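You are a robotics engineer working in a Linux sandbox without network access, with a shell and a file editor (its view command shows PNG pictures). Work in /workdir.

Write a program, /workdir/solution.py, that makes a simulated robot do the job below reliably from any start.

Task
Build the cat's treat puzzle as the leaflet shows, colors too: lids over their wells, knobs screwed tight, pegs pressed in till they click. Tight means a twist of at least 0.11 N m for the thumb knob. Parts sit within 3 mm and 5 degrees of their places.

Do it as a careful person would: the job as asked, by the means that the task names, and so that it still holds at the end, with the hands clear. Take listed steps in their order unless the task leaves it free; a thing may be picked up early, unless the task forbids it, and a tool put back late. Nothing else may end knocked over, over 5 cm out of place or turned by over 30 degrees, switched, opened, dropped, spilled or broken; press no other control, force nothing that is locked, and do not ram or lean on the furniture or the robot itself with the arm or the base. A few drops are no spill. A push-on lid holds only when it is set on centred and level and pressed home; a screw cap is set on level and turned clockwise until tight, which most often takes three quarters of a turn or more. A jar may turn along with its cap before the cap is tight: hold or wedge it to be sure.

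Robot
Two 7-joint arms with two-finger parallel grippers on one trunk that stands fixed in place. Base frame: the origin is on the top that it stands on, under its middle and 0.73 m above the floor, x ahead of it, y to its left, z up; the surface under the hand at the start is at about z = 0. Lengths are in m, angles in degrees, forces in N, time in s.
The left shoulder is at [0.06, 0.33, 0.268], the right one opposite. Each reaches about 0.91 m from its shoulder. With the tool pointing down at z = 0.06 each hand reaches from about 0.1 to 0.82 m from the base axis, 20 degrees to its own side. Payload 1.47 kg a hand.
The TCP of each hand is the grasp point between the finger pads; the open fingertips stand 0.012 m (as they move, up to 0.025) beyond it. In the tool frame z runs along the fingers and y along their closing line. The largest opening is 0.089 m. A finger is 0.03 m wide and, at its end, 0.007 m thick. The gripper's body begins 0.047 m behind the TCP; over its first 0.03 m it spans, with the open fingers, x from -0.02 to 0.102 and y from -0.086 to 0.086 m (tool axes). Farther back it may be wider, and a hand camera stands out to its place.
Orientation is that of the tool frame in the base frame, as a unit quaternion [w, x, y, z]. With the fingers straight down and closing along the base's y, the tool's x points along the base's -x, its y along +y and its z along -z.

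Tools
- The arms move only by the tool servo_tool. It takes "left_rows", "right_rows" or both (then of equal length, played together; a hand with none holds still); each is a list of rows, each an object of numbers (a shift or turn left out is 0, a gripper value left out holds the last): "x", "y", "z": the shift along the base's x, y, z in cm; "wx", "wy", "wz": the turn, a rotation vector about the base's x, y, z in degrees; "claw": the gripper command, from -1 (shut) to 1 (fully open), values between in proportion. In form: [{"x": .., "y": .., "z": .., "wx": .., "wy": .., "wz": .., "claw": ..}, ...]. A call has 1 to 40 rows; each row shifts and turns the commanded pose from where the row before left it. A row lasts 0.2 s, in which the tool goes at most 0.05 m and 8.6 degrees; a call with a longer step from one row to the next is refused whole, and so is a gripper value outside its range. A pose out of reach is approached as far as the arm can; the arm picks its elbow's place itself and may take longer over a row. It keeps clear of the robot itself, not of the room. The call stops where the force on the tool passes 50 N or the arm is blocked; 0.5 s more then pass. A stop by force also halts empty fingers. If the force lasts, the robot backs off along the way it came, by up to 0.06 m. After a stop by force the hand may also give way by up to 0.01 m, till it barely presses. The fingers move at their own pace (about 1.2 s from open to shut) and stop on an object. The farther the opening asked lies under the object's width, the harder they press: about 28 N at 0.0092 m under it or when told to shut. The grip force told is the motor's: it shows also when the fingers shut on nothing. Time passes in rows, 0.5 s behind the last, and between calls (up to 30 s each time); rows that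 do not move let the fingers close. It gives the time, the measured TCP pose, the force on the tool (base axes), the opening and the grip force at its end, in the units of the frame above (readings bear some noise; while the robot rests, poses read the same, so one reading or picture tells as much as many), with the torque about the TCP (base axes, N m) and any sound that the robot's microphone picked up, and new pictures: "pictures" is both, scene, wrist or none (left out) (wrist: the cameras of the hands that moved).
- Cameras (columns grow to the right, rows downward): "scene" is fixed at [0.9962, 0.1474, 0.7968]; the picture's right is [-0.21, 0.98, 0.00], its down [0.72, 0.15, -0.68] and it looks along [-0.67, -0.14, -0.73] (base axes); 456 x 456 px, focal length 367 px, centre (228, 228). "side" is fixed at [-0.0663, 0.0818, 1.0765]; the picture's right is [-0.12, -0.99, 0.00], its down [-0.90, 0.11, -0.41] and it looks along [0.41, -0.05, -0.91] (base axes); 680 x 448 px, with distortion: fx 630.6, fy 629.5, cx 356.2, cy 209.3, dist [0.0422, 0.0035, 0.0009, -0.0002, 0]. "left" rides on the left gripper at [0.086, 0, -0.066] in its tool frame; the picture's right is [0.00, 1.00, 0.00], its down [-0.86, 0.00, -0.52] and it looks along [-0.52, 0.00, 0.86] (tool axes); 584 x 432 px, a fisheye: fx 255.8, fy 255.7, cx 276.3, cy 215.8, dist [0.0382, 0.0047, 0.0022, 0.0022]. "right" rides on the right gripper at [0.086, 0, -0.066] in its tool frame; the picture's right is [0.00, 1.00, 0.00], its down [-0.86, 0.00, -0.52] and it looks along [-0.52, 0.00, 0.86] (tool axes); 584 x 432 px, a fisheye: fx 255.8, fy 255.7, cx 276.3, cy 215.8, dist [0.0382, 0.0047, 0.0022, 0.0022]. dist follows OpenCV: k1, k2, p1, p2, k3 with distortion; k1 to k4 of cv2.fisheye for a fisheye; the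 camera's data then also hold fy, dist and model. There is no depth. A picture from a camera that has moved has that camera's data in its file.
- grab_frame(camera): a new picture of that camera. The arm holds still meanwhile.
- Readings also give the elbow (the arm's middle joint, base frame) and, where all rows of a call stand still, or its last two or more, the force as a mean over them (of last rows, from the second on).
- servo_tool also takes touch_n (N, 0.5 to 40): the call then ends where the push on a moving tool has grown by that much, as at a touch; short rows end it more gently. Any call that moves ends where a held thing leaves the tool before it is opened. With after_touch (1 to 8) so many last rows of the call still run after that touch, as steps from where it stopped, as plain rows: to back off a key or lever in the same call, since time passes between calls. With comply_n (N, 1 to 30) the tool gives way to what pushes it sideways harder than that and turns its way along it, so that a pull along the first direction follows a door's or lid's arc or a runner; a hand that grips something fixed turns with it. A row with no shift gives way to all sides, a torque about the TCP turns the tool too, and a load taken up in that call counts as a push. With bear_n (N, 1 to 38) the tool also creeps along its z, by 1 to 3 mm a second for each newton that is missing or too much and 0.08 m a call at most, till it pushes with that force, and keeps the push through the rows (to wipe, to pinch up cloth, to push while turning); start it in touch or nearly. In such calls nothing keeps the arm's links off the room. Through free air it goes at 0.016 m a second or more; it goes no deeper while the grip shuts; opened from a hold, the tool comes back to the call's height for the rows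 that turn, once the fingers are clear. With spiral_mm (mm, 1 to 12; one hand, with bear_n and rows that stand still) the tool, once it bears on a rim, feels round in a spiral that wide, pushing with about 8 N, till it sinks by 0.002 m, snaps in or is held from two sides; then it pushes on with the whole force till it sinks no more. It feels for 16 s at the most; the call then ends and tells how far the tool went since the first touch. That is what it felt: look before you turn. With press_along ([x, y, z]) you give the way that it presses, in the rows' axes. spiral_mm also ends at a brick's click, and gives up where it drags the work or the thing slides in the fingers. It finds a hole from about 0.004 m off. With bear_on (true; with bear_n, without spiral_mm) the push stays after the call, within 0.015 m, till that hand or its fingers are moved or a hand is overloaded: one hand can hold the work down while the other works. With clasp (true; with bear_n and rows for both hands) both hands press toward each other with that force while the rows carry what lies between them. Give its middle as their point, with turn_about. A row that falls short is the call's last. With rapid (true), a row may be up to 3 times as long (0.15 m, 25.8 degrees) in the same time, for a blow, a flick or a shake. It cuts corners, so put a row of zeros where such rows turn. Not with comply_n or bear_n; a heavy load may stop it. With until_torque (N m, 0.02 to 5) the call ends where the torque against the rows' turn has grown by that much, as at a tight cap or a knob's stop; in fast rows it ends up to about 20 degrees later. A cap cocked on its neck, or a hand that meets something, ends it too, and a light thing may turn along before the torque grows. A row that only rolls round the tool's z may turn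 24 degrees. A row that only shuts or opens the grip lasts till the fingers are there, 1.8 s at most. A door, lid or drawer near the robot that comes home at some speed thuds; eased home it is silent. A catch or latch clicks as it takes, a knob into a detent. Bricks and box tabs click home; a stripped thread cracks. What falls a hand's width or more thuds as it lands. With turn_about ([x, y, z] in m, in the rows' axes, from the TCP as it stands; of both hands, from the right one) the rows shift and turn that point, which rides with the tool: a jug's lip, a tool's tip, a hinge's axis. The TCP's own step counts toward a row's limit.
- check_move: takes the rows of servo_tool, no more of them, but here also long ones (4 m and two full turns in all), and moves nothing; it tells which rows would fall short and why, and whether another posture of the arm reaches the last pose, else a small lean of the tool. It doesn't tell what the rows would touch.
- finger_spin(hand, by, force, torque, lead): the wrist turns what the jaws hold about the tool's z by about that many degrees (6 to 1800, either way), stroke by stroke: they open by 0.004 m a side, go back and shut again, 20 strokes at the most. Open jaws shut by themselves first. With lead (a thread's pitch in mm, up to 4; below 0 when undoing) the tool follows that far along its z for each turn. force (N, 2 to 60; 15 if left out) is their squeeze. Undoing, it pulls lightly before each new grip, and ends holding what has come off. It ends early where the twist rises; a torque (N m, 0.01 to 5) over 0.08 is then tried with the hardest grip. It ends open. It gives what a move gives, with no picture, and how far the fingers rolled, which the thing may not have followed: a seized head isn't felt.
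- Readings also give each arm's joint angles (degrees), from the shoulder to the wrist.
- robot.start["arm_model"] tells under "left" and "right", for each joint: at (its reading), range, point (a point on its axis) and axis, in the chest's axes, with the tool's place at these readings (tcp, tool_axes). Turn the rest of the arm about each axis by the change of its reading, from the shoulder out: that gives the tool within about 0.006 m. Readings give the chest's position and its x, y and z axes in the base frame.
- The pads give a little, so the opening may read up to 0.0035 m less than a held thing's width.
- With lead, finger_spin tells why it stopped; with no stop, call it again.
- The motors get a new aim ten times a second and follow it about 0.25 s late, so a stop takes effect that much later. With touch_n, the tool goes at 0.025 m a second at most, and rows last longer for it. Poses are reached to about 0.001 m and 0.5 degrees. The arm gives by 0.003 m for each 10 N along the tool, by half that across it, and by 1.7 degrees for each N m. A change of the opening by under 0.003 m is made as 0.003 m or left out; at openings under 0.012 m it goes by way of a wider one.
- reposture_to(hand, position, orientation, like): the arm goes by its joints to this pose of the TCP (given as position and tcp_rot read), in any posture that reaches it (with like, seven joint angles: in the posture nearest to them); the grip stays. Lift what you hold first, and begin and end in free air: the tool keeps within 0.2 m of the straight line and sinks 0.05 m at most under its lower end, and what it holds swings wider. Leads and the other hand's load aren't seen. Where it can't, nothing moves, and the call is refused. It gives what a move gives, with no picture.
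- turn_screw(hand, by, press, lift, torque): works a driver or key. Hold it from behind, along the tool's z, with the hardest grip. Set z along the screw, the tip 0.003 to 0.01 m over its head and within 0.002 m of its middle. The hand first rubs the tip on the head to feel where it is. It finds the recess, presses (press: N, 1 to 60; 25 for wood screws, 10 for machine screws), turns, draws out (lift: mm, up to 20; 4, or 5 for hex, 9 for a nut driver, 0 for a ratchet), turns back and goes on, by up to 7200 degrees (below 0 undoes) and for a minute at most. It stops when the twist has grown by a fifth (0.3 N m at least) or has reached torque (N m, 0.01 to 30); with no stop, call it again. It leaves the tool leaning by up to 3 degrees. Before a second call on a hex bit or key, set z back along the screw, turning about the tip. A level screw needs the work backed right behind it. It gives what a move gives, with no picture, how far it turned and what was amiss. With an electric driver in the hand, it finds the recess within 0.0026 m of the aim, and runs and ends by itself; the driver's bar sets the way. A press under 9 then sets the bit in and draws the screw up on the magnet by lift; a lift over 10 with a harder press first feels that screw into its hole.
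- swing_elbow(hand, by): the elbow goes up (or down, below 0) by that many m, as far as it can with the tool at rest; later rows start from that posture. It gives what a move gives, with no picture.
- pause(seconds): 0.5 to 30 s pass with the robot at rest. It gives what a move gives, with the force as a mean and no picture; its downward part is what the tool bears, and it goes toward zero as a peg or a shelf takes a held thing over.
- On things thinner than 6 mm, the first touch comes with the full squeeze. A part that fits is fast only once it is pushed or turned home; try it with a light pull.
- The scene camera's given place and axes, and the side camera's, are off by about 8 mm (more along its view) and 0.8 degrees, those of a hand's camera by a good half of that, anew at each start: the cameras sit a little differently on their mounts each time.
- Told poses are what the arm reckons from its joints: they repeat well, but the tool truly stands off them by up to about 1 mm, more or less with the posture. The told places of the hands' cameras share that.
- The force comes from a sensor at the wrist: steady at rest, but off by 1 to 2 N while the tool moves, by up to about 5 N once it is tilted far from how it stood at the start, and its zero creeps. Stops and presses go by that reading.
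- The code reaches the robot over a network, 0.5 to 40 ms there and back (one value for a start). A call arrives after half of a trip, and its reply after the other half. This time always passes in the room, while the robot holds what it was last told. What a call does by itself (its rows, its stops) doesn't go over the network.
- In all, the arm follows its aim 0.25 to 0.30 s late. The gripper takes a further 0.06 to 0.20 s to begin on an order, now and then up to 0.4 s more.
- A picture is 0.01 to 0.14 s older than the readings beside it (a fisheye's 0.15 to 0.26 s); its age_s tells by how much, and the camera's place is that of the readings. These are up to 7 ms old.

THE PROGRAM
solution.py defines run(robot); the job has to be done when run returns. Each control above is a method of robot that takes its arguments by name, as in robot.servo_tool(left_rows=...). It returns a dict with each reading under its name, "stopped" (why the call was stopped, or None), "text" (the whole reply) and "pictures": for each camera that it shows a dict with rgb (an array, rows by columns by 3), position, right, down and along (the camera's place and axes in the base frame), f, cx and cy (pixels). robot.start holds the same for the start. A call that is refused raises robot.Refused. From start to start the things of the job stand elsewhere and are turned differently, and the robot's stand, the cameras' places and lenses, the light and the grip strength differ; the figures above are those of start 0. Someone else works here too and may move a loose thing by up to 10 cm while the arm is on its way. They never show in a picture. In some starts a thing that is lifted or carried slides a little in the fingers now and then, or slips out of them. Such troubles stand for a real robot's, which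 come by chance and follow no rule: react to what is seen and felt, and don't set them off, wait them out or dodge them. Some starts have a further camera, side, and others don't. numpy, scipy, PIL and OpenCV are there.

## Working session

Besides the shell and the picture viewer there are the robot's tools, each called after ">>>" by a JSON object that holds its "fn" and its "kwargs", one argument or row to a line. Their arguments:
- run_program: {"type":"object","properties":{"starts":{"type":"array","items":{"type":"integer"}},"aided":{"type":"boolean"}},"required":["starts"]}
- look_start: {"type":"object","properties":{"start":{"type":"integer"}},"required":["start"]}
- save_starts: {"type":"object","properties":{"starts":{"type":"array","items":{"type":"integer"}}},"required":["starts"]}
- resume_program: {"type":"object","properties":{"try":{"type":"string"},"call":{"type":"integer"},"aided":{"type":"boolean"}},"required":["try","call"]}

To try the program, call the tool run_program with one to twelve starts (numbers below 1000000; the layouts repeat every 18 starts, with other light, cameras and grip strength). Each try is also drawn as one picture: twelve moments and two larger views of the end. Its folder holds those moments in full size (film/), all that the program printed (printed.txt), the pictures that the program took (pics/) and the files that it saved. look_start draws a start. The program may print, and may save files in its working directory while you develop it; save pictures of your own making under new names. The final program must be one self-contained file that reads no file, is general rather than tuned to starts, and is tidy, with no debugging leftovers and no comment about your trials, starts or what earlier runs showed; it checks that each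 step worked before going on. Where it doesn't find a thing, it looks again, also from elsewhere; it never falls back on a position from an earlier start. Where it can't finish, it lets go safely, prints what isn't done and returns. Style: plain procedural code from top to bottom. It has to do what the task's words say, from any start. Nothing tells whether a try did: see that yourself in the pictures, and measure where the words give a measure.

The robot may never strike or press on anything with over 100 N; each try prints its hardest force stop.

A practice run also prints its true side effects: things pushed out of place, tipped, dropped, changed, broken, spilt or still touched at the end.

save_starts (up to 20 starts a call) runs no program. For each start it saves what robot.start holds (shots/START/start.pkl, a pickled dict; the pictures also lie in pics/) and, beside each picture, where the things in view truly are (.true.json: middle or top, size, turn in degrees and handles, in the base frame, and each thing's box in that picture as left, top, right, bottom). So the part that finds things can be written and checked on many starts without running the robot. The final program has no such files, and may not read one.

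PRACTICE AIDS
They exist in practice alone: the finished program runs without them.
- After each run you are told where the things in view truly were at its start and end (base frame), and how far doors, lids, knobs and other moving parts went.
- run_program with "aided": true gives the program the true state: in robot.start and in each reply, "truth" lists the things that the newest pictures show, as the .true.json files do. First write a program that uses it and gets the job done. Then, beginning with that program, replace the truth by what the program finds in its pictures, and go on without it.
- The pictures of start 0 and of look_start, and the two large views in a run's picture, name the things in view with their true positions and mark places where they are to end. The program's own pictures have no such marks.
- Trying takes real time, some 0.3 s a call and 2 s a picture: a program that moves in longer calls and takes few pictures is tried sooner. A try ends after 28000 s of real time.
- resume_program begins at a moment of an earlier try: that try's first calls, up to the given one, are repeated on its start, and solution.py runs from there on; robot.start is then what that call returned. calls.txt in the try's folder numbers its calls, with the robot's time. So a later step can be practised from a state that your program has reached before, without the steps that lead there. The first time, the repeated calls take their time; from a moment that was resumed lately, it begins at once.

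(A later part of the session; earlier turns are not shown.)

```bash
cd /workdir/w; cat src/20_cam.py src/30_scene.py
```

```text
# ---------------------------------------------------------------- cameras

def as_view(hand, picture):
    """A hand camera's picture, with the hands' poses and openings and the camera's pose that follows from them."""
    view = dict(picture, hand=hand, hands={name: (tool_pose(name), opening_of(name)) for name in HANDS})
    return mounted(view, state["mount"][hand])


def mounted(view, mount):
    """The view with its camera off its nominal place by a shift and a turn in the camera's own axes."""
    nominal = chained(view["hands"][view["hand"]][0], (CAMERA_IN_TOOL, CAMERA_TURN))
    return dict(view, pose=chained(nominal, nudged((np.zeros(3), np.eye(3)), mount)))


def shoot(hand):
    command("pause", seconds=0.6)
    return as_view(hand, command("grab_frame", camera=hand)["pictures"][hand])


def fisheye_gain(view, angle):
    return np.polyval(np.r_[view["dist"][::-1], 1.0], angle ** 2)


def pixels_of(view, points):
    local = (np.asarray(points) - view["pose"][0]) @ view["pose"][1]
    radius = np.hypot(local[..., 0], local[..., 1]) + 1e-12
    angle = np.arctan2(radius, local[..., 2])
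    scale = (angle * fisheye_gain(view, angle) / radius)[..., None]
    return local[..., :2] * scale * [view["f"], view["fy"]] + [view["cx"], view["cy"]]


def rays_of(view, pixels):
    flat = (np.asarray(pixels, float) - [view["cx"], view["cy"]]) / [view["f"], view["fy"]]
    radius = np.linalg.norm(flat, axis=-1, keepdims=True) + 1e-12
    angle = radius
    for _ in range(6):
        angle = radius / fisheye_gain(view, angle)
    return np.concatenate([flat / radius * np.sin(angle), np.cos(angle)], -1) @ view["pose"][1].T


def points_at_height(view, pixels, z):
    rays = rays_of(view, pixels)
    return view["pose"][0] + rays * ((z - view["pose"][0][2]) / np.minimum(rays[..., 2:], -1e-3))


def paint_hull(mask, view, points, value=1):
    """Fills the outline of those points that lie before the camera."""
    points = points[unit(points - view["pose"][0]) @ view["pose"][1][:, 2] > 0.1]
    if len(points) > 2:
        cv2.fillConvexPoly(mask, cv2.convexHull(np.round(pixels_of(view, points)).astype(np.int32)), value)


def open_pixels(view, margin=3, parts=()):
    """The pixels inside the lens circle that neither the camera's own hand nor the given parts hide."""
    height, width = view["rgb"].shape[:2]
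    rows, columns = np.mgrid[:height, :width]
    hidden = (np.hypot(columns - view["cx"], rows - view["cy"]) > 1.1 * view["f"]).astype(np.uint8)
    tool, opening = view["hands"][view["hand"]]
    for low, high in hand_boxes(opening)[:11]:
        paint_hull(hidden, view, placed(tool, box_points(low, high, 0.02)))
    for part in parts:
        for _, points in KINDS[part["kind"]]["pieces"]:
            paint_hull(hidden, view, placed(part["pose"], points))
    hidden[[0, -1]] = 1
    hidden[:, [0, -1]] = 1
    return cv2.dilate(hidden, np.ones((2 * margin + 1,) * 2, np.uint8)) == 0


def sampled(image, pixels):
    """The image at these pixels, interpolated; 0 outside."""
    if not pixels.size:
        return np.zeros(pixels.shape[:-1] + image.shape[2:], np.float32)
    grid = pixels.astype(np.float32).reshape(len(pixels), -1, 2)
    values = cv2.remap(np.asarray(image, np.float32), grid, None, cv2.INTER_LINEAR)
    return values.reshape(pixels.shape[:-1] + image.shape[2:])


def edges_near(image, pixels, normals, reach):
    """Where the image rises most steeply along each normal, how steeply, and whether within reach."""
    offsets = np.arange(-reach - 0.5, reach + 0.51, 0.5)
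    profile = sampled(image, pixels[:, None] + offsets[:, None] * normals[:, None])
    slope = profile[:, 2:] - profile[:, :-2]
    best = slope.argmax(1)
    inner = np.clip(best, 1, slope.shape[1] - 2)
    before, peak, after = (slope[np.arange(len(best)), inner + k] for k in (-1, 0, 1))
    fine = np.clip(0.5 * (before - after) / np.minimum(before - 2 * peak + after, -1e-9), -1, 1)
    return pixels + (offsets[inner + 1] + 0.5 * fine)[:, None] * normals, peak, best == inner


def looking_at(target, distance, yaw, pitch):
    """The tool's pose that puts the target in the middle of its camera's picture."""
    rotation = pointing(yaw, pitch)
    return np.asarray(target) - rotation @ (CAMERA_IN_TOOL + distance * CAMERA_AXIS), rotation


# ---------------------------------------------------------------- wooden plates with holes: the base and the rack

def rim_of(centre, half, shape):
    """Points on the rim of an opening, and the directions from there onto the wood."""
    if shape == "round":
        outward = ring(1.0, count=24)
        return outward * half + [*centre, 0], outward
    half = np.r_[np.ones(2) * half, 0]
    sides = ring(1.0, count=4).round()
    along = np.linspace(-0.7, 0.7, 6) if half[1] < 0.05 else np.linspace(-0.9, 0.9, 30)
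    points = [(side + s * np.cross(UP, side)) * half + [*centre, 0] for side in sides for s in along]
    return np.array(points), np.repeat(sides, len(along), 0)


def rims_of(plate):
    rims = [rim_of(*opening) for opening in plate[1]]
    points, outward = rim_of((0, 0), plate[0], "square")
    rims.append((points, -outward))
    return np.vstack([rim[0] for rim in rims]), np.vstack([rim[1] for rim in rims])


def wood_at(plate, xy):
    """1 where a point in the plane of the plate's top lies on its wood, else 0."""
    wood = (np.abs(xy) < plate[0]).all(-1)
    for centre, half, shape in plate[1]:
        wood &= np.linalg.norm(xy - centre, ord=2 if shape == "round" else np.inf, axis=-1) > half
    return wood.astype(np.float32)


def detail_of(image, weight, blur=6):
    """The image less its local mean, where it has weight."""
    mean = cv2.GaussianBlur(image * weight, (0, 0), blur) / (cv2.GaussianBlur(weight, (0, 0), blur) + 1e-3)
    return (image - mean) * weight


def match_plate(view, plate, centre, span, yaws, heights):
    """The pose at which the plate's pattern of holes best matches the picture, and how well."""
    cell = 0.002
    redness = np.log(view["rgb"][..., 0] + 12.0)
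    usable = open_pixels(view, margin=10)
    reach = np.arange(-96, 97) * cell
    local = np.stack(np.meshgrid(reach, reach, indexing="ij"), -1)
    patterns = []
    for yaw in yaws:
        xy = local @ turn(0, 0, yaw)[:2, :2]
        patterns.append(detail_of(wood_at(plate, xy), (np.abs(xy) < plate[0] + 0.008).all(-1).astype(np.float32)))
    wide = np.arange(-96 - int(span / cell), 97 + int(span / cell)) * cell
    best = (None, -1.0)
    for z in heights:
        grid = np.stack(np.meshgrid(centre[0] + wide, centre[1] + wide, [z], indexing="ij"), -1)[:, :, 0]
        pixels = pixels_of(view, grid)
        detail = np.tanh(3 * detail_of(sampled(redness, pixels), sampled(usable, pixels)))
        for yaw, pattern in zip(yaws, patterns):
            scores = cv2.matchTemplate(detail, pattern, cv2.TM_CCORR) / (pattern ** 2).sum()
            i, j = np.unravel_index(scores.argmax(), scores.shape)
            if scores[i, j] > best[1]:
                best = ((grid[i + 96, j + 96], turn(0, 0, yaw)), float(scores[i, j]))
    return best


def rim_edges(view, pose, rims, reach, usable):
    """The rim points that show as an edge in the picture: (points, their pixels, the edges' normals)."""
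    points, outward = rims
    pixels = pixels_of(view, placed(pose, points))
    along = unit(pixels_of(view, placed(pose, points + 1e-4 * np.cross(outward, UP))) - pixels)
    normals = along[:, ::-1] * [1, -1]
    normals *= np.sign(((pixels_of(view, placed(pose, points + 1e-4 * outward)) - pixels) * normals).sum(1))[:, None]
    red = cv2.GaussianBlur(view["rgb"][..., 0].astype(np.float32), (0, 0), 0.7)
    found, slope, within = edges_near(red, pixels, normals, reach)
    keep = within & (slope > 1 + 0.05 * sampled(red, found + 2 * normals)) & (sampled(usable, pixels) > 0.99)
    return points[keep], found[keep], normals[keep]


def rim_errors(view, pose, edges):
    points, found, normals = edges
    return ((pixels_of(view, placed(pose, points)) - found) * normals).sum(1)


def fit_rims(views, pose, rims, usable, reaches, stiffness):
    """Moves the pose till the rims lie on the pictures' edges; gives it and, for each picture, the edges that agree."""
    def errors(change):
        misses = [rim_errors(view, nudged(pose, change), found) for view, found in zip(views, edges)]
        return np.concatenate(misses + [change * stiffness])

    change = np.zeros(6)
    for reach in reaches:
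        edges = [rim_edges(view, nudged(pose, change), rims, reach, mask) for view, mask in zip(views, usable)]
        change = least_squares(errors, change, loss="cauchy", f_scale=max(0.3, reach / 6), x_scale=1e-3, max_nfev=25).x
    pose = nudged(pose, change)
    return pose, [tuple(column[np.abs(rim_errors(view, pose, found)) < 0.7] for column in found)
                  for view, found in zip(views, edges)]


def fit_mount(hand, sightings):
    """Solves for the camera's place on its hand, and for the base's pose as this arm reckons it."""
    def errors(values):
        pose = nudged(state["base"], values[6:])
        misses = [rim_errors(mounted(view, values[:6]), pose, edges) for view, edges in sightings]
        return np.concatenate(misses + [values[:6] * 20, values[9:11] * 1000])

    fit = least_squares(errors, np.zeros(12), loss="soft_l1", f_scale=0.3, x_scale=1e-3)
    state["mount"][hand] = fit.x[:6]
    return nudged(state["base"], fit.x[6:]), float(np.median(np.abs(fit.fun)))


def sight_base(view):
    """The base's rims in a picture from a camera that may not be calibrated yet, or None."""
    (position, rotation), yaw = state["base"], heading(state["base"][1][:, 0])
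    pose, score = match_plate(view, BASE, position, 0.03, yaw + np.arange(-3, 3.1, 1.5),
                             position[2] + np.arange(-0.012, 0.0121, 0.004))
    pose, (edges,) = fit_rims([view], pose, rims_of(BASE), [open_pixels(view, margin=14)], (6, 4, 3, 2), 10)
    return (pose, edges) if len(edges[0]) > 150 else None


# ---------------------------------------------------------------- keeping clear of things

def solid(pose, centre, half, is_round=False):
    """A box, or a cylinder about z, with its middle at a point of the given frame."""
    return (placed(pose, np.array(centre, float)), pose[1]), np.array(half, float), is_round


def distance_to(body, points):
    (position, rotation), half, is_round = body
    local = (points - position) @ rotation
    if is_round:
        over = np.c_[np.hypot(local[:, 0], local[:, 1]) - half[0], np.abs(local[:, 2]) - half[2]]
    else:
        over = np.abs(local) - half
    return np.linalg.norm(np.maximum(over, 0), axis=1) + np.minimum(over.max(1), 0)


def ground():
    """What parts may lie on: the table, the mat and the base."""
    return [solid(state["board"], (0, 0, -MAT_THICKNESS - 0.1), (3, 3, 0.1)),
            solid(state["board"], (0, 0, -0.05), (*MAT_HALF, 0.05)),
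            solid(state["base"], (0, 0, -0.05), (*BASE[0], 0.05))]


def fixtures():
    """The racks, the leaflet, the gear beside the board, the camera pole and the arms' own columns."""
    board, room = state["board"], (np.zeros(3), np.eye(3))
    leaflet = chained(board, (LEAFLET_FOOT, turn(0, LEAFLET_LEAN, 0)))
    bodies = [solid(board, RACK_TOP - [0, 0, 0.02], (*RACK[0], 0.02)),
              solid(board, STAND_TOP - [0, 0, 0.02], (*STAND_HALF, 0.02)),
              solid(leaflet, (0.05, 0, 0.153), (0.05, 0.225, 0.155)),
              solid(board, (0.35, 0, 0.07), (0.05, 0.212, 0.09)),
              solid(board, (-0.17, 0.70, 0), (0.17, 0.25, 0.08)),
              solid(board, (0.10, 0.85, 0), (0.15, 0.30, 0.25)),
              solid(board, (-0.08, -0.62, 0), (0.11, 0.14, 0.05)),
              solid(room, (0, 0, 0.4), (0.06, 0.06, 0.4), True)]
    bodies += [solid(state["base"], (*xy, 0), (0.005, 0.005, STUD_HEIGHT), True) for xy in STUDS]
    for hand in HANDS:
        x, y, z = state["shoulder"][hand]
        bodies += [solid(room, (x, y, 0), (0.065, 0.065, 0.02), True), solid(room, (x, y, 0), (0.048, 0.048, z), True),
                   solid(room, (x, y, z), (0.08, 0.08, 0.08), True)]
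    return bodies


def solids_of(part):
    return [solid(part["pose"], *body) for body in KINDS[part["kind"]]["solids"]]


def obstacles(*ignored):
    """The fixtures and all parts that are not in a hand, but for the ignored ones."""
    skipped = [*ignored, *state["held"].values()]
    return fixtures() + [body for part in state["parts"] if not any(part is other for other in skipped)
                         for body in solids_of(part)]


def hand_solids(tool, opening):
    return [solid(tool, (low + high) / 2, np.abs(high - low) / 2) for low, high in hand_boxes(opening)]


def surroundings(hand, *ignored):
    """All that a hand has to keep clear of; till the parts are found, also wherever they might be."""
    other = OTHER[hand]
    bodies = ground() + obstacles(*ignored) + hand_solids(tool_pose(other), opening_of(other))
    if other in state["held"]:
        bodies += solids_of(state["held"][other])
    if not state["surveyed"]:
        bodies.append(solid(state["board"], (0, 0, 0), (1, 1, TALLEST_LOOSE)))
    return bodies


@functools.lru_cache(maxsize=64)
def hand_points(opening):
    boxes = hand_boxes(opening)
    return np.vstack([box_points(low, high, 0.006 if k < 4 else 0.014 if k < 14 else 0.03)
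                      for k, (low, high) in enumerate(boxes)])


def clearance(points, bodies, enough=0.05):
    """The least distance between the points and the bodies, up to what is enough."""
    low, high = points.min(0) - enough, points.max(0) + enough
    least = enough
    for body in bodies:
        extent = np.abs(body[0][1]) @ body[1]
        if (body[0][0] + extent > low).all() and (body[0][0] - extent < high).all():
            least = min(least, distance_to(body, points).min())
    return least


def moving_points(hand, opening=None):
    """The hand, as it is or opened this far, and what it holds, in the tool frame."""
    points = hand_points(opening_of(hand))
    if opening is not None:
        points = np.vstack([points, hand_points(opening)])
    part = state["held"].get(hand)
    if part is not None:
        points = np.vstack([points, placed(part["grip"], KINDS[part["kind"]]["outline"])])
    return points


def along(poses, step=0.02, swing=10.0):
    """Closely spaced poses on the straight lines through the given ones."""
    for start, end in zip(poses, poses[1:]):
        shift, rotation = end[0] - start[0], turn_between(start[1], end[1])
        count = 1 + int(max(np.linalg.norm(shift) / step, np.linalg.norm(rotation) / swing))
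        for share in np.arange(1, count + 1) / count:
            yield start[0] + share * shift, turn(share * rotation) @ start[1]


def route(hand, goal, opening):
    """The poses of the lowest clear way to the goal: up, over and down."""
    start, joints = tool_pose(hand), reading(hand, "joint angles")
    points, bodies = moving_points(hand, opening), surroundings(hand)
    lowest = min(start[0][2], goal[0][2])
    best = (-1.0, None)
    for height in np.arange(lowest, max(0.36, lowest + 0.01), 0.015):
        first, last = (shifted(pose, UP * max(0.0, height - pose[0][2])) for pose in (start, goal))
        over = [first, *winding(hand, first, last, joints)]
        room = ROUTE_ROOM
        for pose in itertools.chain([first, last], along(over)):
            room = min(room, clearance(placed(pose, points), bodies, ROUTE_ROOM))
            if room <= best[0]:
                break
        if room > best[0]:
            best = (room, over + [goal])
        if room >= ROUTE_ROOM:
            break
    return best[1]


def travel(hand, goal, opening=None):
    """Takes the hand to the goal, clear of everything known; tells whether it got there."""
    loaded = hand in state["held"]
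    move(hand, *route(hand, goal, opening), step=0.025 if loaded else 0.04, swing=7.0 if loaded else 8.0,
         opening=opening)
    return near(hand, goal)


def posture_room(hand, pose):
    """How far the tightest joint stays from its end at this pose, in the usual posture."""
    joints = easy_joints(hand, pose)
    return -90.0 if joints is None else joint_room(hand, joints)


def effort(hand, pose):
    """How far the arm's joints have to turn to get to the pose."""
    joints = easy_joints(hand, pose)
    return np.inf if joints is None else float(np.abs(joints - reading(hand, "joint angles")).max())


def park(hand):
    """Takes the hand out of the other's way, to its own end of the board, with the arm in its usual posture."""
    goal = (state["shoulder"][hand] * [1, 1, 0] + [0.36, 0.07 * SIDE[hand], 0.30], pointing(90 * SIDE[hand]))
    if not near(hand, goal, 0.02, 10):
        travel(hand, goal)
    if effort(hand, goal) > 70 and tool_pose(hand)[0][2] > 0.2:
        x, y, z, w = Rotation.from_matrix(goal[1]).as_quat()
        with contextlib.suppress(state["robot"].Refused):
            command("reposture_to", hand=hand, position=goal[0].tolist(), orientation=[w, x, y, z],
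                    like=easy_joints(hand, goal).tolist())


def hidden_from(position, target, bodies):
    sight = np.linspace(position, target + unit(position - target) * 0.015, 40)
    return clearance(sight, bodies, 0.01) < 0.003


def viewpoints(hand, target, distance, ignored=(), pitches=(-20, 0, 15), apart_from=None):
    """Clear poses from which the hand's camera sees the target, the handiest first."""
    points, bodies, screens = moving_points(hand), surroundings(hand), obstacles(*ignored)
    options = []
    for yaw, pitch in itertools.product(range(0, 360, 30), pitches):
        pose = looking_at(target, distance, yaw, pitch)
        camera = placed(pose, CAMERA_IN_TOOL)
        if clearance(placed(pose, points), bodies, 0.02) >= 0.02 and posture_room(hand, pose) > 8:
            cost = effort(hand, pose) + 300 * hidden_from(camera, np.asarray(target), screens)
            if apart_from is not None:
                cost += 0.5 * np.linalg.norm(turn_between(pose[1], apart_from[1]))
                cost += 4000 * max(0.0, 0.09 - np.linalg.norm(camera - placed(apart_from, CAMERA_IN_TOOL)))
            options.append((cost, pose))
    return [pose for _, pose in sorted(options, key=lambda option: option[0])]


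# ---------------------------------------------------------------- finding the base and the board

def find_base(views):
    """Sets the base's rough pose from the picture that shows it best; tells whether one does."""
    matches = [match_plate(view, BASE, (0.4, 0.0), 0.3, np.arange(0, 360, 4), [MAT_THICKNESS + BASE_THICKNESS]) for view in views]
    pose, score = max(matches, key=lambda match: match[1])
    state["base"] = pose
    state["board"] = shifted(pose, -UP * BASE_THICKNESS)
    return score > 0.4


def calibrate(hand):
    """Looks at the base from several sides to find where the hand's camera really sits.

    Gives the base's pose as this arm reckons it and the pictures, or None.
    """
    sightings = []
    tours = [(0, -22, 0.26), (50, 18, 0.27), (100, -25, 0.22), (170, -12, 0.25), (110, 20, 0.28), (60, -10, 0.22),
             (20, 5, 0.28), (140, -15, 0.28)]
    for yaw, pitch, distance in tours:
        yaw = SIDE[hand] * yaw + heading(state["base"][1][:, 0])
        if travel(hand, looking_at(state["base"][0], distance, yaw, pitch)):
            view = shoot(hand)
            sighting = sight_base(view)
            if sighting is not None:
                sightings.append((view, sighting[1]))
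        if len(sightings) >= 5:
            pose, error = fit_mount(hand, sightings)
            if error < 0.3:
                return pose, [mounted(view, state["mount"][hand]) for view, _ in sightings]
    return None


def find_board(hand):
    """Sets the board's pose from its peg rack; tells whether the rack was seen."""
    guess = placed(state["board"], RACK_TOP)
    yaw = heading(state["base"][1][:, 0])
    for distance in (0.26, 0.34):
        for pose in viewpoints(hand, guess, distance, pitches=(-20,))[:3]:
            if not travel(hand, pose):
                continue
            view = shoot(hand)
            rack, score = match_plate(view, RACK, guess, 0.12, yaw + np.arange(-30, 31, 2), [guess[2]])
            rack, (edges,) = fit_rims([view], rack, rims_of(RACK), [open_pixels(view)], (4, 3, 2),
                                      np.array([0, 0, 3e3, 1e5, 1e5, 0]))
            if score > 0.4 and len(edges[0]) > 100:
                state["board"] = chained((rack[0] * [1, 1, 0] + guess * UP, rack[1]), (-RACK_TOP, np.eye(3)))
                return True
    return False


def begin(robot):
    start = robot.start
    state.clear()
    state.update({"robot": robot, "reading": start, "parts": [], "held": {}, "surveyed": False,
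                  "last seen": np.zeros(3), "heard": "",
                  "balance": {hand: (0.0, 0.0, 130.0) for hand in HANDS},
                  "mount": {hand: np.zeros(6) for hand in HANDS},
                  "chest": (np.array(start["chest position"]), np.array(start["chest axes"]).T)})
    state["shoulder"] = {hand: arm_at(hand, np.zeros(7))[1][0] for hand in HANDS}
```

```bash
cd /workdir/w; cat src/40_parts.py src/45_find.py
```

```text
# ---------------------------------------------------------------- seeing the parts

def mat_pixels(view):
    """Pixels that show the mat, but for the few on parts that lie there."""
    grid = box_points((*(0.015 - MAT_HALF), 0.001), (*(MAT_HALF - 0.015), 0.001), 0.01)
    points = placed(state["board"], grid)
    points = points[np.linalg.norm(points - view["pose"][0], axis=1) < 0.4]
    pixels = pixels_of(view, points[in_sight(view, points, ground()[2:] + fixtures()[:3])])
    return pixels[sampled(open_pixels(view), pixels) > 0.9]


def tints_of(view):
    """For each colour, how surely each pixel shows it (0 to 1). The blue mat sets the white balance."""
    if "tints" not in view:
        smooth = cv2.GaussianBlur(view["rgb"].astype(np.float32), (0, 0), 0.8) + 3
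        r, b, light = np.log(smooth[..., 0] / smooth[..., 1]), np.log(smooth[..., 2] / smooth[..., 1]), smooth.mean(2)
        mat = mat_pixels(view)
        if len(mat) > 300:
            state["balance"][view["hand"]] = (np.median(sampled(r, mat)) + 0.2, np.median(sampled(b, mat)) - 0.165,
                                              np.percentile(sampled(light, mat), 75))
        red_cast, blue_cast, level = state["balance"][view["hand"]]
        r, b, light = r - red_cast, b - blue_cast, light / level
        rules = {"teal": (np.interp(light, (0.8, 1.4), (-0.45, -0.13)) - r, 0.04 - 0.2 * r - abs(b), 0.16 - abs(b)),
                 "green": (-0.14 - r, -0.23 - b),
                 "orange": (r - 0.40, -0.30 - b, r + 0.32 * b - 0.2, light - 0.3),
                 "red": (r - 0.42, b + 0.22, 0.42 - b),
                 "yellow": (-0.33 - r - b, r + 0.16, 0.02 - 0.32 * b - r, -0.28 - b),
                 "blue": (b - 0.25, -0.04 - r, b + 0.6 * r - 0.11),
                 "purple": (b - 0.2, r - 0.02, b - 0.7 * r),
                 "white": (0.1 - abs(r), 0.1 - abs(b), (light - 0.42) / 3),
                 "brown": (r - 0.1, 0.02 - b, 0.56 - r, 1.5 * (r + 0.6 * b - 0.07), (0.95 - light) / 3),
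                 "wood": (r - 0.04, -0.1 - b, 0.38 - r, b + 0.65)}
        view["tints"] = {name: np.clip(0.5 + 8 * np.minimum.reduce(rule), 0, 1) for name, rule in rules.items()}
        view["glare"] = np.clip((smooth.max(2) - 235) / 25, 0, 0.8)
        view["soft"] = cv2.GaussianBlur(view["rgb"].astype(np.float32), (0, 0), 0.6)
    return view["tints"]


def crosses(body, origin, points):
    """Whether the line of sight from the origin to each point passes through the body."""
    (position, rotation), half, is_round = body
    half = half - 0.0008
    start, ray = (origin - position) @ rotation, (points - origin) @ rotation + 1e-12
    first, second = (-half - start) / ray, (half - start) / ray
    enter, leave = np.minimum(first, second).max(1), np.maximum(first, second).min(1)
    if is_round:
        square = (ray[:, :2] ** 2).sum(1)
        middle = -(ray[:, :2] @ start[:2]) / square
        spread = np.sqrt(np.maximum(middle ** 2 - (start[:2] @ start[:2] - half[0] ** 2) / square, 0))
        enter, leave = np.maximum(enter, middle - spread), np.minimum(leave, middle + spread)
    return np.maximum(enter, 0) < np.minimum(leave, 1)


def screens_for(view, part):
    """What can stand between the camera and the part."""
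    origin, middle = view["pose"][0], middle_of(part)
    bodies = ground()[1:] + obstacles(part, *part.get("twins", ()))
    for hand, (tool, opening) in view["hands"].items():
        boxes = hand_solids(tool, opening + 0.002)[:11 if hand == view["hand"] else None]
        bodies += [(pose, half + 0.001, False) for pose, half, _ in boxes]
    sight = np.linspace(origin, middle, 16)
    return [body for body in bodies if distance_to(body, sight).min() < 0.07]


def in_sight(view, points, screens):
    pixels = pixels_of(view, points)
    seen = (np.linalg.norm(pixels - [view["cx"], view["cy"]], axis=1) < 1.1 * view["f"])
    seen &= ((pixels > 3) & (pixels < np.array(view["rgb"].shape[1::-1]) - 4)).all(1)
    for body in screens:
        seen &= ~crosses(body, view["pose"][0], points)
    return seen


def contour_of(view, part, screens):
    """The part's visible outlines and hole rims, as (colour, is a hole, points, outward normals)."""
    kind, pose = KINDS[part["kind"]], part["pose"]
    loops = [(colour, False, points) for colour, points in kind["pieces"]]
    if (view["pose"][0] - middle_of(part)) @ pose[1][:, 2] > 0.03:
        loops += [(None, True, ring(radius) + centre) for centre, radius in kind["holes"]]
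    screens = screens + solids_of(part)
    contour = []
    for colour, is_hole, points in loops:
        pixels = pixels_of(view, placed(pose, points))
        hull = cv2.convexHull(pixels.astype(np.float32), returnPoints=False)[:, 0]
        hull = np.r_[hull, hull[0]]
        length = np.r_[0, np.cumsum(np.linalg.norm(np.diff(pixels[hull], axis=0), axis=1))]
        stops = np.linspace(0, length[-1], int(np.clip(length[-1] / 3, 10, 90)), endpoint=False)
        here, ahead = (np.stack([np.interp(stops + s, length, points[hull, k]) for k in range(3)], -1)
                       for s in (0.1, 0.3))
        normals = unit(pixels_of(view, placed(pose, ahead)) - pixels_of(view, placed(pose, here)))[:, ::-1] * [1, -1]
        seen = in_sight(view, placed(pose, here), screens)
        contour.append((colour or part["colour"], is_hole, here[seen], normals[seen] * (-1 if is_hole else 1)))
    return [loop for loop in contour if len(loop[2])]


def edge_profiles(view, part, screens, offsets):
    """The contour's points, pixels and normals, and along each normal the slope and its trust as the part's edge."""
    tints, wider, found = tints_of(view), np.arange(offsets[0] - 2.5, offsets[-1] + 2.6, 0.5), []
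    for colour, is_hole, points, normals in contour_of(view, part, screens):
        pixels = pixels_of(view, placed(part["pose"], points))
        lines = pixels[:, None] + wider[:, None] * normals[:, None]
        shades = sampled(view["soft"], lines)
        tint = np.maximum(sampled(tints[colour], lines), sampled(view["glare"], lines) * (colour in GLOSSY))
        change = (shades[:, 2:] - shades[:, :-2])[:, 4:-4]
        slope = np.maximum(-change.sum(2), 0) / 1.7 if is_hole else np.linalg.norm(change, axis=2)
        contrast = np.tanh(slope / (3 + 0.1 * shades[:, 5:-5].mean(2)))
        inside, outside = np.maximum(tint[:, :-10], tint[:, 2:-8]), np.minimum(tint[:, 8:-2], tint[:, 10:])
        trust = contrast * (0.25 + 0.75 * inside) * (1 if is_hole else 1 - 0.6 * outside)
        found.append((points, pixels, normals, slope, trust))
    return [np.concatenate(column) for column in zip(*found)]


def common_shift(normals, trust, offsets):
    """How far along each normal the edge lies for that shift of the whole contour which suits most."""
    steps = np.arange(offsets[1], offsets[-1])
    shifts = np.stack(np.meshgrid(steps, steps), -1).reshape(-1, 2)
    shifts = shifts[np.linalg.norm(shifts, axis=1) <= offsets[-2]]
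    broad = cv2.GaussianBlur(trust.astype(np.float32), (13, 1), 2.0)
    columns = np.round(2 * (shifts @ normals.T - offsets[0])).astype(int)
    support = broad[np.arange(len(normals)), columns].sum(1) * (1 - 0.1 * (shifts ** 2).sum(1) / offsets[-1] ** 2)
    return normals @ shifts[support.argmax()]


def contour_edges(view, part, screens, reach):
    """For each contour point the best edge along its normal: (points, edge pixels, normals, trust)."""
    offsets = np.arange(-reach - 0.5, reach + 0.6, 0.5)
    profiles = edge_profiles(view, part, screens, offsets)
    if not profiles:
        return np.zeros((0, 3)), np.zeros((0, 2)), np.zeros((0, 2)), np.zeros(0)
    points, pixels, normals, slope, trust = profiles
    trust = trust * (slope >= np.roll(slope, 1, 1)) * (slope >= np.roll(slope, -1, 1))
    trust[:, [0, -1]] = 0
    expected = common_shift(normals, trust, offsets)[:, None] if reach > 3 else 0
    best = (trust * np.exp(-0.5 * ((offsets - expected) / 3) ** 2))[:, 1:-1].argmax(1) + 1
    rows = np.arange(len(best))
    before, peak, after = (slope[rows, best + k] for k in (-1, 0, 1))
    fine = np.clip(0.5 * (before - after) / np.minimum(before - 2 * peak + after, -1e-9), -1, 1)
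    return points, pixels + (offsets[best] + 0.5 * fine)[:, None] * normals, normals, trust[rows, best]


def middle_of(part):
    return placed(part["pose"], KINDS[part["kind"]]["middle"])


def fitted(part, views, reaches=(8, 5, 3, 2), slack=(0.02, 0.02, 0.02, 30, 30, 30), axes=(UPRIGHT, UPRIGHT)):
    """The part moved till its contour lies on the pictures' edges, with the share that does as its score.

    slack tells how far its middle may be off and it may be turned, along the first and about the second axes.
    """
    middle = KINDS[part["kind"]]["middle"]
    start = (middle_of(part), part["pose"][1])
    stiffness = 1.5 / np.r_[slack[:3], np.radians(slack[3:])]
    screens = [screens_for(view, part) for view in views]

    def pose_for(change):
        return chained(nudged(start, np.r_[axes[0] @ change[:3], axes[1] @ change[3:]]), (-middle, np.eye(3)))

    def misses(change):
        return np.concatenate([rim_errors(view, pose_for(change), found[:3]) for view, found in zip(views, edges)])

    change = np.zeros(6)
    for reach in reaches:
        edges = [contour_edges(view, dict(part, pose=pose_for(change)), bodies, reach)
                 for view, bodies in zip(views, screens)]
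        trust = np.concatenate([found[3] for found in edges])
        for _ in range(4):
            errors = misses(change)
            slopes = np.stack([(misses(change + step) - errors) / 1e-5 for step in 1e-5 * np.eye(6)], 1)
            weights = trust ** 2 / (1 + (errors / (0.25 * reach)) ** 2)
            change = change - np.linalg.solve(slopes.T @ (weights[:, None] * slopes) + np.diag(stiffness ** 2),
                                              slopes.T @ (weights * errors) + stiffness ** 2 * change)
    agree = trust * np.exp(-0.5 * misses(change) ** 2)
    scores = [share.sum() / (len(share) + 10) for share in np.split(agree, np.cumsum([len(e[3]) for e in edges])[:-1])]
    return dict(part, pose=pose_for(change), score=float(agree.sum() / (len(agree) + 10)), scores=scores)


def turned(part, rotation):
    """The part turned about its middle, in its own axes."""
    middle = KINDS[part["kind"]]["middle"]
    return dict(part, pose=chained(part["pose"], (middle - rotation @ middle, rotation)))


def best_fit(part, views):
    """The best fit of the part and of those turns of it that look alike."""
    options = [part] + [turned(part, rotation) for rotation in KINDS[part["kind"]]["alike"]]
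    return max((fitted(option, views, slack=(0.02, 0.02, 0.004, 10, 10, 30)) for option in options),
               key=lambda fit: fit["score"])


def levelled(part):
    """The rotation nearest to the part's at which it stands or lies level."""
    rotation = part["pose"][1]
    axis = rotation[:, 2]
    if abs(axis[2]) > 0.7 or not KINDS[part["kind"]]["solids"][0][2]:
        axis = rotation[:, np.abs(rotation[2]).argmax()]
        goal = np.sign(axis[2]) * UP
    else:
        goal = unit(axis * [1, 1, 0])
    normal = np.cross(axis, goal)
    return turn(np.degrees(np.arcsin(np.linalg.norm(normal))) * unit(normal)) @ rotation


def resting(kind, rotation, spot):
    """The pose of a part that is turned so and rests with its middle over a spot on the floor."""
    shape = KINDS[kind]
    return spot - rotation @ shape["middle"] * [1, 1, 0] - UP * (shape["outline"] @ rotation.T)[:, 2].min(), rotation


def fitted_across(part, view, axes, slack=(0.003, 0.003, 0.3, 0.3, 0.3)):
    """The part fitted to one picture, which tells its place across the line of sight but not its distance.

    The line of sight lies near the plane of the first and third of the axes. slack tells how far the part
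    may be off across it, in and out of that plane, and turned about each axis.
    """
    sight = unit(middle_of(part) - view["pose"][0])
    across = unit(np.cross(axes[:, 1], sight))
    return fitted(part, [view], (8, 4, 3, 2), (*slack[:2], 0.00005, *slack[2:]),
                  (np.array([across, np.cross(sight, across), sight]).T, axes))


def share_seen(view, part):
    points = placed(part["pose"], KINDS[part["kind"]]["outline"])
    return in_sight(view, points, screens_for(view, part)).mean()


# ---------------------------------------------------------------- finding the parts

def floor_under(point):
    """The height of the table, the mat or the base under the point."""
    tops = [(body[0][0][2] + body[1][2], body) for body in ground()]
    return max(top for top, body in tops if distance_to(body, np.array([[*point[:2], top - 0.001]]))[0] < 0)


def leans_at(point):
    """The tilts that a part may have here: none, or outward over an edge of the mat nearby."""
    local = placed(inverse(state["board"]), point)[:2]
    leans = [np.eye(3)]
    for k in np.flatnonzero(np.abs(np.abs(local) - MAT_HALF) < 0.03):
        leans.append(turn(15 * np.sign(local[k]) * np.cross(UP, state["board"][1][:, k])))
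    return leans


def paint_own(mask, view, part, value=1):
    for colour, points in KINDS[part["kind"]]["pieces"]:
        if colour is None:
            paint_hull(mask, view, placed(part["pose"], points), value)


def overlap(view, part, mask, usable):
    """How well the pieces in the part's own colour cover a mask, where the picture is usable."""
    drawn = np.zeros(mask.shape, np.uint8)
    paint_own(drawn, view, part)
    x, y, width, height = cv2.boundingRect(drawn)
    window = np.s_[max(y - 5, 0):y + height + 5, max(x - 5, 0):x + width + 5]
    drawn, mask = (drawn[window] > 0) & usable[window], mask[window] > 0
    return (drawn & mask).sum() / ((drawn | mask).sum() + 20)


def guesses_at(view, pixel, kind, colour, rest, yaws):
    """The ways in which such a part could rest with the middle of its colour at this pixel."""
    shape = KINDS[kind]
    own = np.vstack([points for tint, points in shape["pieces"] if tint is None])
    centre = (own.min(0) + own.max(0)) / 2
    height = (rest @ centre)[2] - (shape["outline"] @ rest.T)[:, 2].min()
    spot = points_at_height(view, pixel, state["board"][0][2] + height)
    for k, lean in enumerate(leans_at(spot)):
        floor = state["board"][0][2] - 0.002 if k else floor_under(spot)
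        for yaw in yaws:
            rotation = lean @ turn(0, 0, yaw) @ rest
            position = points_at_height(view, pixel, floor + height) - rotation @ centre
            yield {"kind": kind, "colour": colour, "pose": (position, rotation), "twins": loose_parts(kind, colour)}


def varied(guesses, count):
    """The first few guesses whose orientations differ clearly."""
    chosen = []
    for guess in guesses:
        if len(chosen) < count and all(np.trace(guess["pose"][1].T @ other["pose"][1]) < 2.94 for other in chosen):
            chosen.append(guess)
    return chosen


def in_work_area(point):
    x, y, _ = placed(inverse(state["board"]), point)
    return -MAT_HALF[0] - 0.09 < x < MAT_HALF[0] + 0.19 and -MAT_HALF[1] - 0.2 < y < MAT_HALF[1] + 0.09


def merit(part):
    return part["score"] + 0.3 * part["cover"]


def candidates_in(view, kind, colour, fallen):
    """Unknown parts of this kind and colour that the picture shows; fallen ones may lie in any way."""
    shape, usable = KINDS[kind], open_pixels(view)
    mask = ((tints_of(view)[colour] > 0.5) & usable).astype(np.uint8)
    mask = cv2.morphologyEx(cv2.morphologyEx(mask, cv2.MORPH_OPEN, np.ones((2, 2))), cv2.MORPH_CLOSE, np.ones((3, 3)))
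    for part in state["parts"]:
        if not part.get("doubted"):
            paint_own(mask, view, part, 0)
    mask = cv2.morphologyEx(mask, cv2.MORPH_OPEN, np.ones((3, 3)))
    _, labels, stats, centres = cv2.connectedComponentsWithStats(mask)
    standing = fixtures()[2:4] + fixtures()[7:]
    found = []
    for k in 1 + np.argsort(-stats[1:, cv2.CC_STAT_AREA])[:25]:
        spot = points_at_height(view, centres[k], state["board"][0][2] + shape["height"] / 3)
        distance = np.linalg.norm(spot - view["pose"][0])
        size = stats[k, cv2.CC_STAT_AREA] * (distance / view["f"]) ** 2 / shape["area"]
        if not (0.15 < size < 4 and distance < 0.5 and in_work_area(spot) and in_sight(view, spot[None], standing)[0]):
            continue
        blob = np.argwhere(labels == k)[:, ::-1].astype(float)
        spread = np.linalg.svd(blob - centres[k], full_matrices=False)
        lengthwise = spread[2][0] * spread[1][0] / np.sqrt(len(blob))
        seeds = [centres[k]] + ([centres[k] + lengthwise, centres[k] - lengthwise] if size > 1.3 else [])
        fits = []
        for rest in shape["rests"][:None if fallen else 1]:
            guesses = [guess for seed in seeds for guess in guesses_at(view, seed, kind, colour, *rest)]
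            for guess in guesses:
                guess["cover"] = overlap(view, guess, mask, usable)
            guesses = sorted((guess for guess in guesses if guess["cover"] > 0.2), key=lambda guess: -guess["cover"])
            fits += [fitted(guess, [view], (8, 4, 2), (0.02, 0.02, 0.002, 4, 4, 30))
                     for guess in varied(guesses, 12 if kind == "drum" else 6)]
        for fit in fits:
            fit["cover"] = overlap(view, fit, mask, usable)
        found += sorted(fits, key=merit)[-1:]
    return [part for part in found if part["cover"] > 0.3 and part["score"] > 0.2]


def loose_parts(kind, colour):
    return [part for part in state["parts"] if (part["kind"], part["colour"]) == (kind, colour) and "seat" not in part]


def forget(part):
    state["parts"] = [other for other in state["parts"] if other is not part]


def apart(first, second):
    return np.linalg.norm(middle_of(first) - middle_of(second))


def missing(kind, colour):
    sure = [part for part in state["parts"] if (part["kind"], part["colour"]) == (kind, colour)
            and not part.get("doubted")]
    return KINDS[kind]["colours"].count(colour) - len(sure)


def take_stock(views, fallen=False):
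    """Looks for all missing parts in the pictures, and enters those that fit in all that show them."""
    for kind, colour in dict.fromkeys((kind, colour) for kind in KINDS for colour in KINDS[kind]["colours"]):
        if missing(kind, colour) <= 0:
            continue
        seen, fits = [], []
        for part in sorted((part for view in views for part in candidates_in(view, kind, colour, fallen)),
                           key=merit, reverse=True):
            if len(seen) < 8 and sum(apart(part, other) < 0.015 for other in seen) < 2:
                seen.append(part)
                showing = sorted((view for view in views if share_seen(view, part) > 0.5),
                                 key=lambda view: np.linalg.norm(view["pose"][0] - middle_of(part)))
                fits += [best_fit(part, showing[:3])] if showing else []
        for fit in sorted(fits, key=merit, reverse=True):
            taken = any(apart(fit, part) < 0.015 for part in state["parts"] if not part.get("doubted"))
            if missing(kind, colour) > 0 and fit["score"] > LEAST_SCORE and not taken:
                doubted = [part for part in loose_parts(kind, colour) if part.get("doubted")]
                if doubted:
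                    forget(min(doubted, key=lambda part: apart(part, fit)))
                state["parts"].append({key: fit[key] for key in ("kind", "colour", "pose", "score")})


def notice(view, but=None):
    """Checks the loose parts near the camera against a new picture, and looks for those that have gone."""
    for part in state["parts"]:
        at_rest = "seat" not in part and not any(part is other for other in (but, *state["held"].values()))
        if at_rest and np.linalg.norm(middle_of(part) - view["pose"][0]) < 0.3 and share_seen(view, part) > 0.7:
            part["doubted"] = fitted(part, [view], (4, 2), (0.002, 0.002, 0.001, 3, 3, 5))["score"] < 0.6 * LEAST_SCORE
    take_stock([view], fallen=True)


def look_at(hand, target, distance, **options):
    """A picture of the target from a handy viewpoint, or None."""
    for farther, pitches in ((0.0, options.pop("pitches", (-20, 0, 15))), (0.06, (-35, -10, 25)), (0.14, (-35, 0, 25))):
        for pose in viewpoints(hand, target, distance + farther, pitches=pitches, **options)[:3]:
            if travel(hand, pose):
                return shoot(hand)
    return None


def tour(hand):
    """Pictures of the hand's end of the board."""
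    spots = [(-0.12, 0.22), (-0.06, 0.40), (0.13, 0.38), (0.10, 0.20)]
    views = [look_at(hand, placed(state["board"], (x, SIDE[hand] * y, 0)), 0.27, pitches=(-25,)) for x, y in spots]
    return [view for view in views if view is not None]


def survey():
    """Calibrates both cameras and finds the board and the parts; tells whether that worked."""
    views = []
    for hand in HANDS:
        park(OTHER[hand])
        calibration = calibrate(hand)
        if calibration is None:
            return False
        state["base"], pictures = calibration
        state["board"] = shifted(state["base"], -UP * BASE_THICKNESS)
        if hand == "right" and not find_board(hand):
            return False
        views += pictures[::2] + tour(hand)
    take_stock(views)
    state["surveyed"] = True
    return True
```

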